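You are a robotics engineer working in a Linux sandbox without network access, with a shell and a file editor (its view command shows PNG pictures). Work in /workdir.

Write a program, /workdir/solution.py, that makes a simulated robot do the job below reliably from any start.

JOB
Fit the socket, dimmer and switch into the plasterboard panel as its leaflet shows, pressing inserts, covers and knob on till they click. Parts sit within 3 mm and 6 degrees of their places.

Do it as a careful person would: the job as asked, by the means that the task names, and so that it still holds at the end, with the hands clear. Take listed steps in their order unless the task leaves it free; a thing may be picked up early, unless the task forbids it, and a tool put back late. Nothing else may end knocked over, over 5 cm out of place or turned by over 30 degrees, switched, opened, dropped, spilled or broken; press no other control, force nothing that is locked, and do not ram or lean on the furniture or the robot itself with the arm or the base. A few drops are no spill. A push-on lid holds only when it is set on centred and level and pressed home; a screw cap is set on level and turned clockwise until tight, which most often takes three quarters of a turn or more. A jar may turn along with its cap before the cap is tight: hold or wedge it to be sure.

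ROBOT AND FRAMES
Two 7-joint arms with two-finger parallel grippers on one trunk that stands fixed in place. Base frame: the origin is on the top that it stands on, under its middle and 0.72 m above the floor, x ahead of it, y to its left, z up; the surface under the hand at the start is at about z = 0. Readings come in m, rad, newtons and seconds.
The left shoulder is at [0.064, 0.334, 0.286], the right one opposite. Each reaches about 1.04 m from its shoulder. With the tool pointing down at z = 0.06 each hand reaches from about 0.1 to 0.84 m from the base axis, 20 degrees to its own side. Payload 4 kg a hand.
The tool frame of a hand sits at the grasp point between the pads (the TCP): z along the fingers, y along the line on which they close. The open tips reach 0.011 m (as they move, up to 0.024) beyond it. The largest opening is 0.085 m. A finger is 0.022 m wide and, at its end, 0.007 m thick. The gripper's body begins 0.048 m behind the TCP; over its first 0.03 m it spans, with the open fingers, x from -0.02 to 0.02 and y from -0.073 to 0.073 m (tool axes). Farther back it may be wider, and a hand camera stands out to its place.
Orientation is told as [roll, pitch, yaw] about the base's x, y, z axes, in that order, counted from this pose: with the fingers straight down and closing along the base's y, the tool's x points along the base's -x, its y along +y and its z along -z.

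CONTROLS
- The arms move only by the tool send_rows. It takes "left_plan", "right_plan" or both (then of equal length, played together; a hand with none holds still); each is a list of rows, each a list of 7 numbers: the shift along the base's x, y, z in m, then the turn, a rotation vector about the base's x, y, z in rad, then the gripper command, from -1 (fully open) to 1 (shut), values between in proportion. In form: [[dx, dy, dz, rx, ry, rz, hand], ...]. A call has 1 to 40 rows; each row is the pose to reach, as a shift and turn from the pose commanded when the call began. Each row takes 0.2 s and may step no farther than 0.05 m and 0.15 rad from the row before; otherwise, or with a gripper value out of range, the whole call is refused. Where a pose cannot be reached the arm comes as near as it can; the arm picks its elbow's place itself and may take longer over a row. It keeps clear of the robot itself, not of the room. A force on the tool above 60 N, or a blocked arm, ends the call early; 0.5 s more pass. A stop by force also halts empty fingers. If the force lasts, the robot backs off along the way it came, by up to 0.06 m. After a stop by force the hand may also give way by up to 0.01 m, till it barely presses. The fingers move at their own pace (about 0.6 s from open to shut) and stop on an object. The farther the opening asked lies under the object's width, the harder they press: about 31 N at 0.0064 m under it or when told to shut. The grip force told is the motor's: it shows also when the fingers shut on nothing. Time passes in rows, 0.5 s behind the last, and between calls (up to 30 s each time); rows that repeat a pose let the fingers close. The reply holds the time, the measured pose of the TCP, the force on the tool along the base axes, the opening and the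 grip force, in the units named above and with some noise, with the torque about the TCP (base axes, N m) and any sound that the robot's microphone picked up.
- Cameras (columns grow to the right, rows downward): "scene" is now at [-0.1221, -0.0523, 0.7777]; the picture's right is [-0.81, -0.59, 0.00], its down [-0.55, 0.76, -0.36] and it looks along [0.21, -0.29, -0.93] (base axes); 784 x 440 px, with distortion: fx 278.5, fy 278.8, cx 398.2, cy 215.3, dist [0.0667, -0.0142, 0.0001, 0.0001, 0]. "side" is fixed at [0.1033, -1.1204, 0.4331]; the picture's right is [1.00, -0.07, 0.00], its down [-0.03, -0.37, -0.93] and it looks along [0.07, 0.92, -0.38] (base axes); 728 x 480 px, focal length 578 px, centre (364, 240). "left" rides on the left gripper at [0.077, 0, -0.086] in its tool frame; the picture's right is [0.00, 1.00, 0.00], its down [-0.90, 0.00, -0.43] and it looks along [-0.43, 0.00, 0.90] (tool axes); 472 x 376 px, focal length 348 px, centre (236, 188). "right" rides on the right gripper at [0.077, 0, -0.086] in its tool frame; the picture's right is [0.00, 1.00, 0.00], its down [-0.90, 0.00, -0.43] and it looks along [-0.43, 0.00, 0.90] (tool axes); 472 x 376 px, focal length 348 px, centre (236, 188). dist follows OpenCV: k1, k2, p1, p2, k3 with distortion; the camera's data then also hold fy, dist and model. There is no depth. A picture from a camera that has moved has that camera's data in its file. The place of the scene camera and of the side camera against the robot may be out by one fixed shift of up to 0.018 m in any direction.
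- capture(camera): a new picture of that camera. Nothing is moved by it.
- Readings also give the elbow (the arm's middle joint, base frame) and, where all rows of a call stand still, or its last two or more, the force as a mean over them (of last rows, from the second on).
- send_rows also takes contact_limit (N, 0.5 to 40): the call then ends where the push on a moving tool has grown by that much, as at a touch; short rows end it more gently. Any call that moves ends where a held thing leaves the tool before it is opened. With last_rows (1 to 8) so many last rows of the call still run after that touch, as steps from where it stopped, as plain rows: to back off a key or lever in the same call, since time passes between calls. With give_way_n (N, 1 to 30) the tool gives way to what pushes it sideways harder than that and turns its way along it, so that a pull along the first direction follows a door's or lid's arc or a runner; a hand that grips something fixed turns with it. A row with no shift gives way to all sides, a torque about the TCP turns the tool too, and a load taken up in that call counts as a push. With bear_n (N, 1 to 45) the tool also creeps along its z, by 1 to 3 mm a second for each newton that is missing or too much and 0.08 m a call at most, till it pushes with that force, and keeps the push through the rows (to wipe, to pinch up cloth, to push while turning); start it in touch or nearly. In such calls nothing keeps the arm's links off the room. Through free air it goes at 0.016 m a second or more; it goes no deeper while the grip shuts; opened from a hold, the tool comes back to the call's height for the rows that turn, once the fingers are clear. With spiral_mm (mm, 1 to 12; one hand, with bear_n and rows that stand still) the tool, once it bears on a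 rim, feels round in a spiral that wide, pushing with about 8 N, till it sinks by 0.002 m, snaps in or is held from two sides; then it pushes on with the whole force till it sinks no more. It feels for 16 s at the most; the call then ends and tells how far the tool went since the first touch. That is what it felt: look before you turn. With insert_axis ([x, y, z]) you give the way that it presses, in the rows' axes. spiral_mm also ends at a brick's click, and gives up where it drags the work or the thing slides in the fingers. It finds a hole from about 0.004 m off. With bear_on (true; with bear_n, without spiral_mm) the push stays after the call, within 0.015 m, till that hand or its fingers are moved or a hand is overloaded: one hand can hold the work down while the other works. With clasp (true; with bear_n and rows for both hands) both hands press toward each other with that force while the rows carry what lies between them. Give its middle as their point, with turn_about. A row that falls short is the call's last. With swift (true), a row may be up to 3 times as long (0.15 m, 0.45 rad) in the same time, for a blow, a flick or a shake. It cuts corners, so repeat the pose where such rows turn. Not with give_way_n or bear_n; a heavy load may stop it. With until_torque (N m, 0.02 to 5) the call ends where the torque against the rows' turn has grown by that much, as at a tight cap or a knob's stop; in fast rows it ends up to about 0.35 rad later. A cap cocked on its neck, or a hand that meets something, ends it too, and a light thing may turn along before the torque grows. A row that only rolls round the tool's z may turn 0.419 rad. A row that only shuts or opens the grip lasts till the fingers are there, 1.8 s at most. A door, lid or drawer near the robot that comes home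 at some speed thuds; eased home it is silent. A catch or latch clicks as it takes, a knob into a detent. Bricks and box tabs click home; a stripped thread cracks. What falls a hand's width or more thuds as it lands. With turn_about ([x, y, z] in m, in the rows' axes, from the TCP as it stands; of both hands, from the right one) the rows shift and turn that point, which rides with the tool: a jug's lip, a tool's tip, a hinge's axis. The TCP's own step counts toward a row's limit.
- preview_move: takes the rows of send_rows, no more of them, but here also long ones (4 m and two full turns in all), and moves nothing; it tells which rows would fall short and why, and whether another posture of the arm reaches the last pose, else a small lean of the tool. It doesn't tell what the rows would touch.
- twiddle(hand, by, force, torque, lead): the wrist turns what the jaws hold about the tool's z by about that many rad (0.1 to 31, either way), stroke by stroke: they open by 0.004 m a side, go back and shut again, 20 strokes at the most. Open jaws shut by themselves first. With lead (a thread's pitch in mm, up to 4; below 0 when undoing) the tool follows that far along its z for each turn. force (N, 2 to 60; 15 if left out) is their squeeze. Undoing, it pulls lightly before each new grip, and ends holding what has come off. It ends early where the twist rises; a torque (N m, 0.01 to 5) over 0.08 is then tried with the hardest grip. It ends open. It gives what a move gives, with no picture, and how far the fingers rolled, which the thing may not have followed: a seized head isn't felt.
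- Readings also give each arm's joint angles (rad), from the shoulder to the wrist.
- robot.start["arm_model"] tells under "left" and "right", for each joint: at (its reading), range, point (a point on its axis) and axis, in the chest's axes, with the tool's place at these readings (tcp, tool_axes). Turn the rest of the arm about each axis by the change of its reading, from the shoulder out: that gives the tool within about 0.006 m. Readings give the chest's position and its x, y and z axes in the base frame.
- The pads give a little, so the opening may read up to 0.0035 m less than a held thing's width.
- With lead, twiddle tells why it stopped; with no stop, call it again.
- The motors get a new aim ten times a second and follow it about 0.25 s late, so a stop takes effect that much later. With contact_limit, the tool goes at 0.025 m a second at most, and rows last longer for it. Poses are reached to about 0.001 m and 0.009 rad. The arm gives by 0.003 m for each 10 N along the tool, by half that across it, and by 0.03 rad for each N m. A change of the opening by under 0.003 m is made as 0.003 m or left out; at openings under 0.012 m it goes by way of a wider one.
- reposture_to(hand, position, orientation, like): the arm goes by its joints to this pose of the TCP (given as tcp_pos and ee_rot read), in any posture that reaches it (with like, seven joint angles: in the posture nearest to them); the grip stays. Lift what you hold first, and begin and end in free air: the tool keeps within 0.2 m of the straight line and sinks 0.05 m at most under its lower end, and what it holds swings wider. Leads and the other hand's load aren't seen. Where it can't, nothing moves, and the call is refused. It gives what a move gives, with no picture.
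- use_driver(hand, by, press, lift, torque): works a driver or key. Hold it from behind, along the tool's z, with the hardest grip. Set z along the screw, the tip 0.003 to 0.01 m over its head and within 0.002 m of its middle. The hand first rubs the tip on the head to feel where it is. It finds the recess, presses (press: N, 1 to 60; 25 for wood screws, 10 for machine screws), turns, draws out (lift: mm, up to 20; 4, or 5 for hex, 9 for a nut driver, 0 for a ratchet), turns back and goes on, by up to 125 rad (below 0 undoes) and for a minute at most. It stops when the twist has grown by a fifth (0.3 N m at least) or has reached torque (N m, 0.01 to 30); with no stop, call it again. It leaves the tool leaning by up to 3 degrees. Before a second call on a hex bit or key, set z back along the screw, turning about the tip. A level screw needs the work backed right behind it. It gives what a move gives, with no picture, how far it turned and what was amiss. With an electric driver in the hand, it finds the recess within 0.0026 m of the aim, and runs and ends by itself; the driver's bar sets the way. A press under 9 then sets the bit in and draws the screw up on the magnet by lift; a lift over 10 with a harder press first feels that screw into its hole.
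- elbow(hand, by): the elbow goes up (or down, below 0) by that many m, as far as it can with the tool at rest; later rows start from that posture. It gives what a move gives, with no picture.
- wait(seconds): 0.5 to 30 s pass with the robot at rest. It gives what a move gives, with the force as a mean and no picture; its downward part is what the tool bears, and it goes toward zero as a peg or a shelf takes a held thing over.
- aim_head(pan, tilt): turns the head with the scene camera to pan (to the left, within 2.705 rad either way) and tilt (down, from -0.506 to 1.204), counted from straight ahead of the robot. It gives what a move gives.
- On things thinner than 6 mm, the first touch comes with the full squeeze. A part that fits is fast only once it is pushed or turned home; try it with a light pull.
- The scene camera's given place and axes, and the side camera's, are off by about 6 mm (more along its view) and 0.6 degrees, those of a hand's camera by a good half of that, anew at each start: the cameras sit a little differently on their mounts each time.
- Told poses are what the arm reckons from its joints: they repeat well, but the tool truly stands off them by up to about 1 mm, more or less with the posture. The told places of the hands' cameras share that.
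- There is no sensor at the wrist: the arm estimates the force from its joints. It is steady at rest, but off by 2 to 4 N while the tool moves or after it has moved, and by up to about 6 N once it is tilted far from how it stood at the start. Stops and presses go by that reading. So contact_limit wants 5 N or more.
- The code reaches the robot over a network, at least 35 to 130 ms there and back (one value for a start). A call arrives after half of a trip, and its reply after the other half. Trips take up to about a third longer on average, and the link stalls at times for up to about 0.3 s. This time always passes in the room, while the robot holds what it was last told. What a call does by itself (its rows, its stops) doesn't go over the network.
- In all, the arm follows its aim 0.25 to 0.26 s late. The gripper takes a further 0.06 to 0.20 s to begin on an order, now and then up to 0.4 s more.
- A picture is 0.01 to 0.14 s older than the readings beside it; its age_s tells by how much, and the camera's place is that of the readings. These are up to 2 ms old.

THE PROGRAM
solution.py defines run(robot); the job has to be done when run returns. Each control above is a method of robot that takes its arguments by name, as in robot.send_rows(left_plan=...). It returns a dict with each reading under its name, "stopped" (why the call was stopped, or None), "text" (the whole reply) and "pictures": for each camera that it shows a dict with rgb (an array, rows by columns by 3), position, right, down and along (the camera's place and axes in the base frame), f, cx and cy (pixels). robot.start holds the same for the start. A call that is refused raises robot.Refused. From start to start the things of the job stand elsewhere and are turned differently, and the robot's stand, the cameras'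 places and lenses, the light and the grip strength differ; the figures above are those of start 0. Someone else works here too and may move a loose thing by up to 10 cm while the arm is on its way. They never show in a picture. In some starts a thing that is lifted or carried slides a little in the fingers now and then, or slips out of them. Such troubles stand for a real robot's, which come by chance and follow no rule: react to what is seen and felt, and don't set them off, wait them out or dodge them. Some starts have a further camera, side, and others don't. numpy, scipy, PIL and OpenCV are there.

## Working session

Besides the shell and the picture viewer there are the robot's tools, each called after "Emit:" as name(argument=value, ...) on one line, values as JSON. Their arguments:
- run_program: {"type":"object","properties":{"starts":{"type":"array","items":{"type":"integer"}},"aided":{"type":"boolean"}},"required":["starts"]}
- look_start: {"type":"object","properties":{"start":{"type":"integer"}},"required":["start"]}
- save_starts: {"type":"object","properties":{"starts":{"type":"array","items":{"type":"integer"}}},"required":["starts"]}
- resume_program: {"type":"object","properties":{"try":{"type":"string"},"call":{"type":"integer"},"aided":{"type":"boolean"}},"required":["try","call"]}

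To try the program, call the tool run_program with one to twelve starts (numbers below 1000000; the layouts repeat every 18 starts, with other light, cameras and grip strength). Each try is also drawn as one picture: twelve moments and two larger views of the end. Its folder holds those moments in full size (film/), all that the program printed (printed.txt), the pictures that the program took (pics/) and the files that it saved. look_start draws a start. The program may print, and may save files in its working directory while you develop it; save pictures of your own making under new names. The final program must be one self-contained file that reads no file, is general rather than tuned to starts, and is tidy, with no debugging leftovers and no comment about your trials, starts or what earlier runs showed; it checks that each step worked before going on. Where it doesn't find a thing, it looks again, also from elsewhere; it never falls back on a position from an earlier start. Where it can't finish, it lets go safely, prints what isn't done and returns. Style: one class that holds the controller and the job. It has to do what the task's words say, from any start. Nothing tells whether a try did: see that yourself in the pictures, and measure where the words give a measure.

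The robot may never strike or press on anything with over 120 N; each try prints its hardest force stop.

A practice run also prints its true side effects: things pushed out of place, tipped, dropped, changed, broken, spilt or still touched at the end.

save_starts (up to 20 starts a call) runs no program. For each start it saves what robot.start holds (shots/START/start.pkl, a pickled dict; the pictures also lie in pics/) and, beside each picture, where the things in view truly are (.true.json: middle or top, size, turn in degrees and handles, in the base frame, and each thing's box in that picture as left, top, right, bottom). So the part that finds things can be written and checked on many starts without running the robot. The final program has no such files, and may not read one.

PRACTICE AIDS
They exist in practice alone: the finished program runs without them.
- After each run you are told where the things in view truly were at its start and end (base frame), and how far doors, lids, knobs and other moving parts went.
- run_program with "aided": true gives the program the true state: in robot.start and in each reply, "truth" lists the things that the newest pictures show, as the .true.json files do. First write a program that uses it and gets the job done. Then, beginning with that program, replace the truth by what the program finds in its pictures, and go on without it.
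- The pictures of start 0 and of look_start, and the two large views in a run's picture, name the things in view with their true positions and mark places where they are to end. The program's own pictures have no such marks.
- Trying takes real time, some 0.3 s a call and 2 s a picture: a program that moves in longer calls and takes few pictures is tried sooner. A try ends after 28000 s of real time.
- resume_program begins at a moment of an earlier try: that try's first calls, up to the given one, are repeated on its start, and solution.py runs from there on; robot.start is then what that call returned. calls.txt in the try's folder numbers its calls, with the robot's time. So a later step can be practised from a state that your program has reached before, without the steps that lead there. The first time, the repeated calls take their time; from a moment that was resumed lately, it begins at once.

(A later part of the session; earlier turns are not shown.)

```bash
cd /workdir; for s in 149 150 152 153; do echo "-- $s"; grep -h "DROP\|SHOVE\|SEARCH\|RECOVER.*not " runs/055_start$s/log.txt | cut -c1-130 | sed 's/SEARCH [a-z ]*\[[^]]*\]/S/; s/merits.*//' | tr -s ' ' | tr '\n' ';' | cut -c1-1500; echo; done; for s in 151 154; do echo "-- $s"; sed -n "/== start ('dimmer insert'/,/== ('dimmer insert'/p" runs/055_start$s/log.txt | grep -v "travel\|unwind\|  measure True" | cut -c1-170 | sed 's/the force on the tool changed by as much/T/' | head -24; done
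```

```text
-- 149
 DROP wall box [ 360.7 -318.8 60.1] -8.4; S #84-97 [('[ 474.7 -161.3 -0. ] -45.0', 'tilt 0.00'), ('[ 368.5 -319.8 12. ] -14.1', '; DROP dimmer insert [ 358.5 -231.2 59.7] -39.2; S #259-272 [('[ 383.2 -255.6 7.6] -41.5', 'tilt 0.44')] ; DROP socket cover [ 352.8 -284.7 60.6] -22.6; S #442-455 [('[ 413. -318.8 14. ] 67.0', 'tilt 3.13')] ; S #473-487 [('[468.1 -93.3 13.8] 156.5', 'tilt 3.13')] ; S #507-520 [('[ 424.9 -206.4 27.1] 107.5', 'tilt 1.57')] ; DROP switch rocker [ 359.1 -230.5 59.7] 114.6; S #632-645 [('[ 413.2 -214.3 13.9] -57.9', 'tilt 3.13')] ; S #663-677 [('[233.7 -21. 13.7] -148.1', 'tilt 3.12')] ; S #698-711 [('[412.8 -69.8 27.4] -179.8', 'tilt 1.56')] ; DROP knob [ 346.2 -164. 60.2] 76.4; S #794-807 [('[ 352.7 -162.3 18.6] -65.4', 'tilt 1.48')] ; S #827-841 [('[ 460. -419.4 16.6] -23.2', 'tilt 1.50')] ; S #862-875 [('[ 486.8 -150.8 3.3] 87.9', 'tilt 0.04')] ;

-- 150
 DROP wall box [ 359. -361.4 60.1] 33.3; S #76-89 [('[ 373.9 -364.5 -0.1] 127.5', 'tilt 0.01')] ; DROP dimmer insert [ 363.3 -299.1 59.9] 119.9; S #189-202 [('[ 357. -271.8 12. ] -63.4', 'tilt 0.51')] ; DROP socket cover [ 353.5 -211.1 59.8] -128.6; S #328-341 [('[ 350.5 -243.9 28.6] -170.0', 'tilt 1.57')] ; S #359-373 [('[260.1 -20.8 27.8] -128.4', 'tilt 1.58')] ; DROP switch rocker [ 357. -204.3 60. ] -68.5; S #499-514 [('[ 405. -204.8 13.8] 85.6', 'tilt 3.13')] ; S #537-550 [('[ 409. -414.4 26.2] 126.3', 'tilt 1.57')] ; S #620-634 [] ; S #637-652 [('[ 412.9 -617.8 -0.6] -129.8', 'tilt 0.07')] ; DROP knob [ 347.8 -288.1 59.8] -69.1; S #672-685 [('[ 360.4 -288.8 -1.3] 0.0', 'tilt 0.00')] ;

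-- 152
 DROP wall box [ 366.1 -400.9 60.1] -4.2; S #76-89 [('[ 381.2 -410.9 -0.5] -150.9', 'tilt 0.00')] ; DROP dimmer insert [ 363.1 -165.2 60. ] 76.6; S #216-230 [('[ 351.1 -253.6 15.8] 58.5', 'tilt 1.02')] ; RECOVER #295 pic 65 w 0.0622 [ 334. -496. 69.8] 158.8 sup 0.12 ['switch insert: it was not between the fingers']; S #302-315 [('[ 281.3 -550.6 -0.2] 68.6', 'tilt 0.01')] ; DROP socket cover [ 351.7 -214.3 60.2] 160.1; S #394-408 [('[ 346.1 -223.2 27.5] -146.9', 'tilt 1.57')] ; S #425-439 [('[483.9 -79.9 -0.8] -119.2', 'tilt 0.01')] ; RECOVER #481 pic 102 w 0.0851 [ 259.7 -208.5 132.9] 179.9 sup 0.87 ['socket cover: it is not home']; RECOVER #530 pic 109 w 0.0851 [ 259.9 -209.8 132.8] 179.8 sup 0.83 ['socket cover: it is not home']; DROP switch rocker [ 353.3 -382.2 60.5] 66.7; S #635-648 [('[ 389.1 -391. 13.6] 4.4', 'tilt 3.13')] ; S #669-682 [('[410.6 -21.2 13.2] -85.6', 'tilt 3.13')] ; S #703-716 [('[ 420.5 -281.6 26.5] 116.7', 'tilt 1.58')] ; DROP knob [ 345.2 -283.4 59.5] -173.7; S #803-816 [('[ 334.5 -284.2 17.1] 180.0', 'tilt 1.57')] ; S #835-848 [('[ 464.7 -282.8 -2.3] 0.0', 'tilt 0.02')] ;

-- 153
 DROP wall box [ 359.7 -264. 59.7] -3.5; S #77-90 [('[ 365.6 -260.1 0.2] -7.5', 'tilt 0.00')] ; DROP dimmer insert [ 363.7 -204.7 60. ] 22.0; S #193-206 [('[ 365.3 -170.6 -0.1] -105.0', 'tilt 0.01')] ; RECOVER #228 pic 57 held w 0.0439 [264.4 -39.6 130.1] -179.9 sup 0.57 ['dimmer insert: it was not seen in the fingers']; RECOVER #324 pic 76 w 0.0732 [117.7 58.7 44.3] 151.1 sup 0.01 ['socket cover: it was not between the fingers']; S #331-344 [('[147.8 -15.1 -0.2] 51.1', 'tilt 0.01')] ; DROP socket cover [ 353.5 -330.9 60.5] 82.3; S #370-383 [('[ 349.5 -395.4 28.2] 52.6', 'tilt 1.56')] ; DROP switch rocker [ 358.6 -312. 60.3] 17.3; S #499-512 [('[ 406.1 -308.2 13.9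] -166.7', 'tilt 3.14')] ; S #533-547 [('[ 410.8 -539.3 27.8] -171.2', 'tilt 1.57')] ; DROP knob [ 346.8 -356.7 60.2] 99.9; S #639-652 [('[ 335.7 -356.5 18.8] 3.9', 'tilt 1.56')] ; S #674-687 [('[ 459.5 -323.4 -0.1] 142.4', 'tilt 0.05')] ;

-- 151
== start ('dimmer insert', 1)
  plan dimmer insert [ 113.8 -528.3    0.1] 30.5 cost 1.51 turn 90 lean -0.14 ('RELAY', '[ 399.7 -522.9    0. ] 30.5')
  plan dimmer insert [ 113.9 -527.8   -0.1] 30.5 cost 1.22 turn 90 lean -0.14 ('RELAY', '[ 399.7 -522.9    0. ] 30.5')
   #221 t=406 {'contact_limit': 7} z=53.8 tip=30.4 F [-1.1, 0.7, 0.8] w 0.0439 T 
  plan dimmer insert [ 399.7 -522.9    0. ] 30.5 cost 0.23 turn 180 lean -0.14 final
  plan dimmer insert [ 399.5 -523.2   -0.2] 30.4 cost -0.07 turn 180 lean -0.14 final
  DROP dimmer insert [ 363.  -283.8   60.1] 129.6
  RECOVER #239 pic 54  w 0.0851 [ 361.1 -281.6  113.5] -50.5 sup 0.94 ['dimmer insert: dropped on purpose']
  SEARCH dimmer insert [ 361.4 -273.6   27.5] #246-259 [('[ 349.9 -272.7   12.4] 133.1', 'tilt 0.51')] merits [(532, 0.5), (532, 0.5), (516, 0.5)]
  VISIT [ 259.5 -351.4   10.3] -0.1
  drift 5 [ 0.1 -0.2  0.1] [ 1.  0. -1.] sup 0.81 n 379
  inspect [-0.2 -0.3 -0.4] [-1.  0. 26.] sup 1.00 n 144
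  VISIT [ 259.7 -280.4   10.3] -0.1
  drift 5 [ 0.3 -0.1  0.4] [-0. -0.  1.] sup 0.84 n 501
  inspect [-0.3  1.1 -0.5] [-2.  1. -0.] sup 0.97 n 140
  plan dimmer insert [ 349.9 -272.7   12.4] 133.1 cost 8.40 turn 90 lean 0.46 ('RELAY', '[419.7  -3.2   0. ] 133.1')
  plan dimmer insert [ 349.7 -272.5   13.5] 133.3 cost 8.05 turn 90 lean 0.46 ('RELAY', '[419.7  -3.2   0. ] 133.3')
   #272 t=530 {'contact_limit': 8} z=52.8 tip=42.6 F [-2.0, 0.5, 0.7] w 0.0851 T 
   #273 t=531 {'contact_limit': 8} z=52.5 tip=42.2 F [-0.3, 1.7, 0.9] w 0.0851 T 
  RECOVER #273 pic 63  w 0.0851 [ 362.8 -278.5   52.5] -144.9 sup 0.97 ['dimmer insert: something is in the way']
  plan dimmer insert [ 349.8 -272.3   13.2] 133.4 cost 8.55 turn 90 lean 0.81 ('RELAY', '[483.  27.   0.] 88.4')
  plan dimmer insert [ 349.7 -272.8   13.4] 133.2 cost 8.23 turn 90 lean 0.81 ('RELAY', '[483.  27.   0.] 88.2')
   #286 t=559 {'contact_limit': 8} z=55.6 tip=42.5 F [0.8, 1.3, -1.9] w 0.0851 T 
   #287 t=560 {'contact_limit': 8} z=55.5 tip=42.6 F [0.1, 1.9, 0.4] w 0.0857 T 
-- 154
== start ('dimmer insert', 1)
  plan dimmer insert [ 143.6 -467.9    0. ] 22.9 cost 1.78 turn 90 lean -0.28 ('RELAY', '[259.7 -40.4   0. ] 22.9')
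  plan dimmer insert [ 143.  -467.6   -0.2] 23.1 cost 1.48 turn 90 lean -0.28 ('RELAY', '[259.7 -40.4   0. ] 23.1')
   #192 t=395 {'contact_limit': 7} z=54.6 tip=30.4 F [0.5, 1.0, 2.2] w 0.044 T 
  plan dimmer insert [259.7 -40.4   0. ] 23.1 cost 0.22 turn 180 lean -0.14 final
  plan dimmer insert [259.3 -40.3  -0.3] 23.2 cost -0.08 turn 180 lean -0.14 final
  DROP dimmer insert [ 366.2 -193.7   60.1] -128.3
  RECOVER #213 pic 47  w 0.0853 [ 364.3 -195.9  113.6] 51.2 sup 0.98 ['dimmer insert: dropped on purpose']
  SEARCH dimmer insert [ 364.7 -203.4   27.5] #220-234 [('[ 346.7 -203.2   13. ] 45.8', 'tilt 0.54')] merits [(517, 0.5), (517, 0.5), (493, 0.5)]
  VISIT [ 259.5 -351.4   10.3] -0.2
  drift 5 [-0.  -0.6  0. ] [-0. -0. -6.] sup 0.78 n 365
  inspect [-0.5 -0.2 -0.5] [-1.  1. 52.] sup 1.00 n 70
  VISIT [ 259.7 -280.4   10.3] -0.2
  drift 5 [ 0.2 -0.7  0.2] [ 1. -0. -1.] sup 0.74 n 437
  inspect [ 0.3  0.5 -0.6] [  1.   2. -52.] sup 1.00 n 108
  plan dimmer insert [ 346.7 -203.2   13. ] 45.8 cost 6.68 turn -166 lean 0.00 ('RELAY', '[ 389.1 -160.8   13. ] 45.8')
  plan dimmer insert [ 346.9 -203.1   13.3] 45.7 cost 6.38 turn -166 lean 0.00 ('RELAY', '[ 389.3 -160.7   13.3] 45.7')
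   #248 t=526 {'contact_limit': 7} z=79.7 tip=55.3 F [0.3, 1.7, 0.9] w 0.0 T 
  SHOVE [ 346.9 -203.1   13.3] 45.7 to [ 389.3 -160.7   13.3] 45.7
  SEARCH dimmer insert [ 365.3 -184.7   27.5] #255-268 [] merits [(-188, 1.0), (-196, 1.0), (-259, 1.0)]
  SEARCH dimmer insert [ 367.7 -176.4   27.5] #271-285 [] merits [(-258, 1.0), (-268, 1.0), (-272, 1.0)]
  SEARCH dimmer insert [ 364.8 -180.4   27.5] #288-301 [] merits [(-179, 1.0), (-179, 1.0), (-191, 1.0)]
  SEARCH dimmer insert [ 370.7 -185.9   27.5] #304-318 [] merits [(-240, 1.0), (-256, 1.0), (-268, 1.0)]
  SEARCH dimmer insert [ 259.9 -209.4   93.5] #328-341 [] merits [(-937, 0.8), (-964, 2.4), (-1028, 1.6)]
```

```bash
cd /workdir; ls; ls dev src; wc -l src/*; cat dev/build.sh; ls runs | tail -20
```

```text
dev
pics
runs
shots
solution.py
src
start0
tab.py
tab2.py
dev:
ba.py
ba2.py
base.py
boxturn.py
brief.sh
build.sh
col.py
col2.py
collect.py
data.py
drops.py
drops2.py
drops3.py
exp.py
expo.py
h.py
inject.py
knob.py
knob2.py
last.sh
mkresume.py
mont.py
off.py
pic.py
pics.py
replan.py
restudy.py
stock.py
sub.py
t1.py
t2.py
t3.py
t4.py
t5.py
t6.py
tail.py
trace.py
vis.py

src:
a_head.py
b_shapes.py
c_vision.py
d_job.py
  262 src/a_head.py
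  177 src/b_shapes.py
  359 src/c_vision.py
  915 src/d_job.py
 1713 total
#!/bin/bash
cd /workdir
cat src/a_head.py src/b_shapes.py src/c_vision.py src/d_job.py > solution.py
[ "$1" = final ] || cat dev/tail.py >> solution.py
python -c "import ast;ast.parse(open('solution.py').read())" && wc -l solution.py
052_start136
052_start137
053_start138
053_start139
053_start140
053_start141
053_start142
053_start143
054_start144
054_start145
054_start146
054_start147
054_start148
054_start149
055_start149
055_start150
055_start151
055_start152
055_start153
055_start154
```

```bash
cd /workdir; sed -n 1,420p src/d_job.py
```

```text
class Fitter:
    """Drives the robot and does the job.  A step that goes wrong raises RuntimeError."""

    def __init__(self, robot):
        self.robot = robot
        self.readings = dict(robot.start)
        self.shoulders = {hand: np.array([*robot.start["arm_model"][hand]["point"][0][:2],
                                          robot.start["chest position"][2]]) for hand in HANDS}
        self.hand = self.aim = self.panel = self.held = self.lost = None
        self.gap = FULL_OPENING
        self.sounds = ""
        self.mount = np.eye(4)
        self.tints = {hand: [] for hand in HANDS}
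        self.skyline = np.full(MAP_SIZE, TALLEST, np.float32)
        self.loose, self.fitted, self.unchecked = [], [], []
        self.failed_grasps, self.phantoms = [], []

    # The arm

    def call(self, control, **arguments):
        reply = control(**arguments)
        self.readings.update(reply)
        self.sounds += str(reply.get("heard") or "")
        return reply

    def tool(self):
        turn = Rotation.from_euler("xyz", self.readings[f"{self.hand}_ee_rot"]).as_rotvec()
        return nudge([*self.readings[f"{self.hand}_tcp_pos"], *turn]) @ DOWN

    def joints(self):
        return np.array(self.readings[f"{self.hand}_joint angles"])

    def flipped(self):
        """Whether the wrist has gone over to its other posture, where it has less room to turn."""
        roll, bend = self.joints()[4:6]
        return abs(roll) > np.pi / 2 and bend < 0

    def opening(self):
        return self.readings[f"{self.hand}_opening"]

    def use(self, hand):
        self.hand = hand
        self.aim = self.tool()

    def polar(self, pose):
        """The wrist's radius, bearing and rise from the shoulder; the tool's twist, lean, roll."""
        x, y, rise = pose[:3, 3] - WRIST * pose[:3, 2] - self.shoulders[self.hand]
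        bearing = np.arctan2(y, x)
        return np.array([np.hypot(x, y), bearing, rise, wrap(heading(pose) - bearing - np.pi),
                         np.arctan2(pose[2, 0], -pose[2, 2]), np.arcsin(pose[2, 1])])

    def from_polar(self, radius, bearing, rise, twist, lean=0.0, roll=0.0):
        wrist = carried(shifted(*self.shoulders[self.hand], bearing), np.array([radius, 0, rise]))
        return tool_pose(wrist, bearing + twist + np.pi, lean, roll) @ shifted(z=WRIST)

    def strain(self, pose):
        """How awkward a pose is for the arm; infinite where it is out of reach."""
        if pose[2, 2] > -0.6:
            return np.inf
        radius, bearing, rise, twist, _, roll = self.polar(pose)
        nearest, farthest = wrist_radii(rise)
        spare = min(radius - nearest, farthest - radius)
        if spare < 0 or abs(twist) > 2.65 or abs(bearing) > 2.3:
            return np.inf
        return (8 * max(0.012 - spare, 0) + 0.01 * twist ** 2 + 0.3 * max(abs(twist) - 2.2, 0)
                + 3 * roll ** 2)

    def rows(self, poses):
        """The poses as a plan for the hand, with turns that run on past half a circle."""
        rows, last = [], np.zeros(3)
        for pose in poses:
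            shift, turn = np.split(offset(self.aim, pose), 2)
            other = turn * (1 - 2 * np.pi / max(np.linalg.norm(turn), 1e-6))
            last = min(turn, other, key=lambda way: np.linalg.norm(way - last))
            rows.append([*shift.tolist(), *last.tolist(), 1 - 2 * self.gap / FULL_OPENING])
        return {f"{self.hand}_plan": rows}

    def follow(self, poses, **options):
        """Takes the tool through the poses, and tells whether it got to the last."""
        for first in range(0, len(poses), 40):
            batch = poses[first:first + 40]
            stopped = self.call(self.robot.send_rows, **self.rows(batch), **options)["stopped"]
            arrived = not stopped and within(self.tool(), batch[-1], 0.004, 0.05)
            pushing = not stopped and "contact_limit" in options
            self.aim = batch[-1] if arrived or pushing else self.tool()
            if self.held and ("left the tool" in str(stopped)
                              or self.opening() < self.held.hold.grip.width / 2):
                self.held, self.lost, self.unchecked = None, self.aim, self.open_boxes()
                raise RuntimeError("it slipped out of the fingers")
            if not arrived:
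                return False
        return True

    def straight(self, goal, stride=0.02, **options):
        step = offset(self.aim, goal)
        count = int(max(np.linalg.norm(step[:3]) / stride, np.linalg.norm(step[3:]) / 0.1)) + 1
        poses = [moved(self.aim, step * row / count) for row in range(1, count + 1)]
        return self.follow([*poses, goal], **options)

    def rise(self, height):
        self.straight(raised(self.aim, height), 0.01)

    def lower(self, height, force=7, stride=0.002):
        """Goes straight down to a height, and tells whether it got there without that push."""
        return self.straight(raised(self.aim, height - self.aim[2, 3]), stride, contact_limit=force)

    def line_up(self, goal, point):
        """Goes to a pose nearby, then corrects its yaw and the place of a point on the tool."""
        if not any(self.straight(goal, 0.004, contact_limit=8) for _ in range(2)):
            raise RuntimeError("something is in the way")
        for _ in range(3):
            miss = offset(self.tool() @ point, goal @ point) * (1, 1, 1, 0, 0, 1)
            if np.hypot(*miss[:2]) < 0.00025 and abs(miss[2]) < 0.0006 and abs(miss[5]) < 0.006:
                return
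            self.aim = moved(goal, -0.6 * miss)
            self.straight(goal)

    def set_gap(self, gap):
        self.gap = min(gap, FULL_OPENING)
        self.follow([self.aim, self.aim])

    def leg(self, start, end):
        """Poses, a row apart, between two sets of polar coordinates."""
        count = 1
        while True:
            shares = np.linspace(0, 1, count + 1)
            shares = (shares + shares ** 2 * (3 - 2 * shares)) / 2
            poses = [self.from_polar(*(start + share * (end - start))) for share in shares]
            steps = np.reshape([offset(*pair) for pair in zip(poses, poses[1:])], (-1, 2, 3))
            excess = (np.linalg.norm(steps, axis=2) / (0.04, 0.13)).max()
            if excess < 1:
                return poses[1:]
            count = int(count * excess) + 1

    def crossings(self, start, end):
        """Paths between two sets of polar coordinates: the direct one, then detours."""
        yield self.leg(start, end)
        rise = max(start[2], end[2])
        for radius in (min(start[0], end[0]), 0.33):
            for bearing, attitude in itertools.product((start[1], end[1]), (start[3:], end[3:])):
                corner = np.array([np.clip(radius, *wrist_radii(rise)), bearing, rise, *attitude])
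                yield self.leg(start, corner) + self.leg(corner, end)

    def route(self, start, goal):
        """Poses that lead up, round the shoulder as low as is safe, and down to the goal."""
        points = hand_points(self.opening())
        if self.held:
            points = np.vstack([points, carried(self.held.pose, skin(self.held.form.solids))])
        ends = [self.polar(pose) for pose in (start, goal)]
        tight, roomy = self.obstacles(0.004), self.obstacles(0.016)

        def clear(pose):
            near = any(within(pose, self.from_polar(*top), 0.04, 0.4) for top in tops)
            return clearance(tight if near else roomy, carried(pose, points)) > 0.012

        for level in CARRY_LEVELS:
            tops = [end.copy() for end in ends]
            for top, pose in zip(tops, (start, goal)):
                top[2] += max(level - carried(pose, points)[:, 2].min(), 0)
                top[0] = np.clip(top[0], *wrist_radii(top[2]))
            crossing = next((path for path in self.crossings(*tops) if all(map(clear, path))), None)
            if crossing:
                break
        return [*self.leg(ends[0], tops[0]), *(crossing or self.leg(*tops)),
                *self.leg(tops[1], ends[1]), goal]

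    def travel(self, goal):
        if self.follow(self.route(self.aim, goal)):
            return
        if not self.readings["stopped"]:
            self.rise(max(TALLEST + 0.05 - self.aim[2, 3], 0))
            self.unwind()
            if self.follow(self.route(self.aim, goal)):
                return
        raise RuntimeError("the arm did not get there")

    def feasible(self, poses):
        """Whether the robot says that the arm can go from where it is through these poses."""
        path = [pose for ends in zip([self.aim, *poses], poses) for pose in self.route(*ends)]
        some = path[::-(len(path) // 40 + 1)][::-1]
        reply = self.call(self.robot.preview_move, **self.rows(some))
        return "every row is in reach" in reply["text"]

    def parking_pose(self, lean=0.0):
        bearing = 0.6 * np.sign(self.shoulders[self.hand][1])
        return self.from_polar(0.34, bearing, TALLEST + 0.07, 0, lean)

    def unwind(self):
        """From high up, goes by the joints to the parking pose: elbow up and wrist plain.

        A flipped wrist is first turned back with the tool nearly in line with the forearm.
        """
        poses = [self.parking_pose()]
        if self.flipped():
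            poses.insert(0, self.parking_pose(lean=1.3))
            self.follow(self.leg(self.polar(self.aim), self.polar(poses[0])))
        with contextlib.suppress(self.robot.Refused):
            for pose in poses:
                angles = Rotation.from_matrix((pose @ DOWN)[:3, :3]).as_euler("xyz")
                self.call(self.robot.reposture_to, hand=self.hand, position=pose[:3, 3].tolist(),
                          orientation=angles.tolist(), like=list(PARKED))
        self.aim = self.tool()

    def park(self):
        self.travel(self.parking_pose())
        if abs(self.joints() - PARKED)[1:].max() > 1.2:
            self.unwind()

    # Looking

    def look(self):
        """A view from the hand's camera, with the fingers blanked out."""
        picture = self.call(self.robot.capture, camera=self.hand)["pictures"][self.hand]
        view = view_of(picture, self.tints[self.hand])
        self.tints[self.hand].append(view.tint)
        view.pose = view.told @ self.mount
        fingers = painted(view, SimpleNamespace(solids=finger_solids(self.opening())), self.tool())
        view.colours[cv2.dilate(fingers, np.ones((21, 21))) > 0] = 0
        return view

    def look_at(self, point, distance, lean=0.3, twist=None):
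        """A view of a point from about that far, lean and twist; None if the arm can't give one."""
        heights, points = self.obstacles(0.02), hand_points(FULL_OPENING)
        weight, twist = (0.2, self.polar(self.aim)[3] / 2) if twist is None else (1, twist)
        standoff = shifted(*(np.array([0.33, 0, -0.944]) * distance - CAMERA))
        options = []
        for yaw, tilt in itertools.product(np.arange(24) * np.pi / 12, np.arange(-1, 5) * 0.15):
            pose = tool_pose(point, yaw, tilt) @ standoff
            cost = (self.strain(pose) + 2 * abs(tilt - lean)
                    + weight * abs(self.polar(pose)[3] - twist))
            if cost < np.inf and clearance(heights, carried(pose, points)) > 0.01:
                options.append((cost, pose))
        for _, pose in sorted(options, key=lambda option: option[0])[:5]:
            if self.feasible([pose]):
                self.gap = FULL_OPENING
                self.travel(pose)
                return self.look()
        return None

    def overviews(self):
        """Views of the bench from the head as it stands, then turned, then from the hands."""
        for pan in (None, -1.0, 0.0, 1.0):
            if pan is not None:
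                self.call(self.robot.aim_head, pan=pan, tilt=1.1)
            yield view_of(self.call(self.robot.capture, camera="scene")["pictures"]["scene"])
        for hand, x, y in itertools.product(HANDS, (0.25, 0.5), (0.0, 0.25, 0.5)):
            self.use(hand)
            view = self.look_at((x, y * np.sign(self.shoulders[hand][1]), 0), 0.5)
            self.park()
            if view:
                yield view

    def locate_panel(self, view):
        """Takes a rough pose for the panel from a view, and tells whether the view shows it."""
        for pose in sightings(view, PANEL):
            fit = fit_edges(view, PANEL, pose, (0.006, 0.006, 0.001, 0.001, 0.001, 0.04))
            if fit and fit.support > 0.55:
                self.panel = shifted(*fit.pose[:2, 3], 0, heading(fit.pose))
                return True
        return False

    def round_panel(self, radius, count):
        return np.c_[circle(2 * radius, *self.panel[:2, 3], corners=count), np.zeros(count)]

    def on_panel(self, place):
        return all(abs(carried(np.linalg.inv(self.panel), place)[:2]) < (0.17, 0.08))

    def survey(self):
        """Calibrates the camera and finds the parts round the panel; tells if it could."""
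        requests = [(point, 0.44) for point in self.round_panel(0.25, 7)]
        requests += [(self.panel[:3, 3], *angle) for angle in (
            (0.36, 0.0, 2.2), (0.27, 0.3, 0.8), (0.36, 0.3, -0.8), (0.27, 0.0, -2.2))]
        views = []
        for request in requests:
            view = self.look_at(*request)
            if view:
                carve(self.skyline, view)
                views.append(view)
        self.skyline[:] = TALLEST
        if not self.calibrate(views):
            return False
        for view in views:
            view.pose = view.told @ self.mount
            self.take_stock(view)
        return True

    def calibrate(self, views):
        """Finds the panel's pose and how the camera sits on its mount; tells if it could."""
        def good_fits(panel):
            spread = (0.006, 0.006, 0.005, 0.01, 0.01, 0.025)
            fits = [(view, fit_edges(view, PANEL, panel, spread)) for view in views]
            return panel, [(view, fit) for view, fit in fits
                           if fit and fit.support > 0.6 and len(fit.points) > 80]

        guesses = [pose for view in views for pose in sightings(view, PANEL, most=1)]
        rough, fits = max(map(good_fits, [self.panel, *guesses]),
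                          key=lambda found: sum(len(fit.points) for _, fit in found[1]))
        if len(fits) < 3:
            return False
        scale = np.array([0.005] * 3 + [0.008] * 3 + [0.05, 0.05, 0.2])

        def poses(values):
            return nudge(values[:6]), rough @ shifted(*values[6:8], yaw=values[8])

        def misses(values):
            mount, panel = poses(values)
            return np.concatenate([values / scale, *(misfit(view, fit, panel, view.told @ mount)
                                                     for view, fit in fits)])

        best = least_squares(misses, 0 * scale, x_scale=0.01, loss="soft_l1")
        self.mount, self.panel = poses(best.x)
        return True

    def take_stock(self, view):
        """Brings the map and the list of loose parts up to date with a view."""
        carve(self.skyline, view)
        for part in self.loose:
            colours = colours_at(view, carried(part.pose, part.form.spots[0][0]))
            if standing(part.pose) and np.mean(colours & WOOD) >= 0.7:
                self.forget(part)
        for kind in dict(STEPS[len(self.fitted):]):
            form = SHAPES[kind]
            for fit in detections(view, form):
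                if self.on_panel(fit.pose[:3, 3]):
                    continue
                rivals = [part for part in self.loose if within(part.pose, fit.pose, 0.03, 4)]
                if all(standing(part.pose) and (part.form is form or part.merit < fit.merit)
                       for part in rivals):
                    self.forget(*rivals)
                    self.loose.append(thing(form, fit.pose, fit.merit, view))

    def forget(self, *parts):
        self.loose = [part for part in self.loose if all(part is not gone for gone in parts)]

    def assembly(self):
        """The panel, once it is found, and the parts fitted to it."""
        return [] if self.panel is None else [thing(PANEL, self.panel), *self.fitted]

    def open_boxes(self):
        """The fitted wall boxes that have no insert yet."""
        heights = relief(self.fitted)
        return [part for part in self.fitted if height_at(heights, part.pose[:3, 3]) < 0.06]

    def obstacles(self, margin, without=None):
        """A map of heights, widened by the margin: known things by shape, others as carved."""
        parts = self.assembly() + self.loose
        unknown = np.where(cv2.dilate(relief(parts), disc(0.012)) > 0, 0, self.skyline)
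        unknown = cv2.morphologyEx(unknown, cv2.MORPH_OPEN, disc(0.008))
        known = relief([part for part in parts if part is not without])
        return cv2.dilate(np.maximum(known, unknown), disc(margin))

    def mark_novelty(self, view):
        """Marks each pixel: 1 if it shows something unknown, below 0 if it shows bench or board."""
        known = behind(view, self.obstacles(0.004)) & (painted(view, PLAIN_BOARD, self.panel) == 0)
        for part in [thing(HOLES_AND_LABELS, self.panel), *self.fitted, *self.loose]:
            known |= cv2.dilate(painted(view, part.form, part.pose), np.ones((5, 5))) > 0
        shows = [view.colours & colours > 0 for colours in (BARE | GREEN, WOOD, ANY)]
        view.novelty = np.float32(np.select([shows[0], shows[1], shows[2] & ~known], [-1, -0.2, 1]))

    def new_in(self, view, form):
        """Takes stock from a view, but only returns the poses of new parts of that shape."""
        before = [part.pose for part in self.loose]
        self.take_stock(view)
        new = [part for part in self.loose if part.form is form
               and not any(within(part.pose, old, 0.02, 4) for old in before)]
        self.forget(*new)
        return [part.pose for part in new]

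    def possible(self, part):
        """Whether a part is above the bench, not buried in fitted ones, and none that is known."""
        form, pose = part.form, part.pose
        points = carried(pose, form.edges[:, :3])
        filled = relief([other for other in self.fitted if other.form is not WALL_BOX])
        twins = [other for other in self.fitted + self.loose if other.form.home == form.home
                 and within(middle_of(form, pose), middle_of(form, other.pose), 0.01, 4)]
        return (not twins and resting(form, pose)[2, 3] < pose[2, 3] + 0.004
                and np.mean(points[:, 2] < height_at(filled, points) - 0.003) < 0.5)

    def identify(self, views, form, guesses):
        """The fit to views that the guesses lead to, if it is better than false finds there."""
        known, fits = self.assembly() + self.loose, [thing(form, pose) for pose in guesses]
        for size, count in ((1.0, 10), (0.4, 6), (0.2, 3), (0.1, 1)):
            fits = [fit_views(views, form, fit.pose, size, known) for fit in fits]
            fits = sorted(filter(self.possible, fits), key=lambda fit: fit.merit)[-count:]
        for fit in fits:
            doubts = sum(within(fit.pose, pose, 0.008, 4) for pose in self.phantoms)
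            if fit.merit > 25 + 40 * doubts:
                return thing(form, turned_by_marks(views, form, fit.pose))
        return None

    def study(self, form, point, guesses):
        """Looks at a point from four sides for a part that may lie anyhow; tells if it is there."""
        angles = ((0.0, -1.8), (0.45, -0.8), (0.0, 0.6), (0.45, 1.8))
        views = [view for view in (self.look_at(point, 0.25, *angle) for angle in angles) if view]
        self.park()
        for view in views:
            guesses = guesses + self.new_in(view, form)
            self.mark_novelty(view)
        steps = np.arange(-0.032, 0.033, 0.004)
        likeliest, _ = most_novel(views, form, point + lattice(steps, steps))
        middles = (silhouettes(views, form, likeliest)
                   + tracings(views, form, point, self.assembly() + self.loose))
        part = self.identify(views, form, guesses + lookalikes(form, middles))
        if part:
            self.loose.append(part)
        return bool(part)

    def search(self, form, seat, place):
        """Studies a place if it is on the panel, then the likeliest unknown thing round it."""
        above = place + (0, 0, BOARD_TOP + 0.01 + form.height / 2)
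        if self.on_panel(place) and self.study(form, above, [seat, raised(seat, 0.006)]):
            return
        view = self.look_at(place, 0.38)
        if view is None:
            return
        guesses = self.new_in(view, form)
        self.mark_novelty(view)
        points = place + lattice(np.arange(-0.24, 0.25, 0.008), [0.0])
        points[:, 2] = height_at(relief(self.assembly()), points) + form.height / 2
        point, share = most_novel([view], form, points)
```

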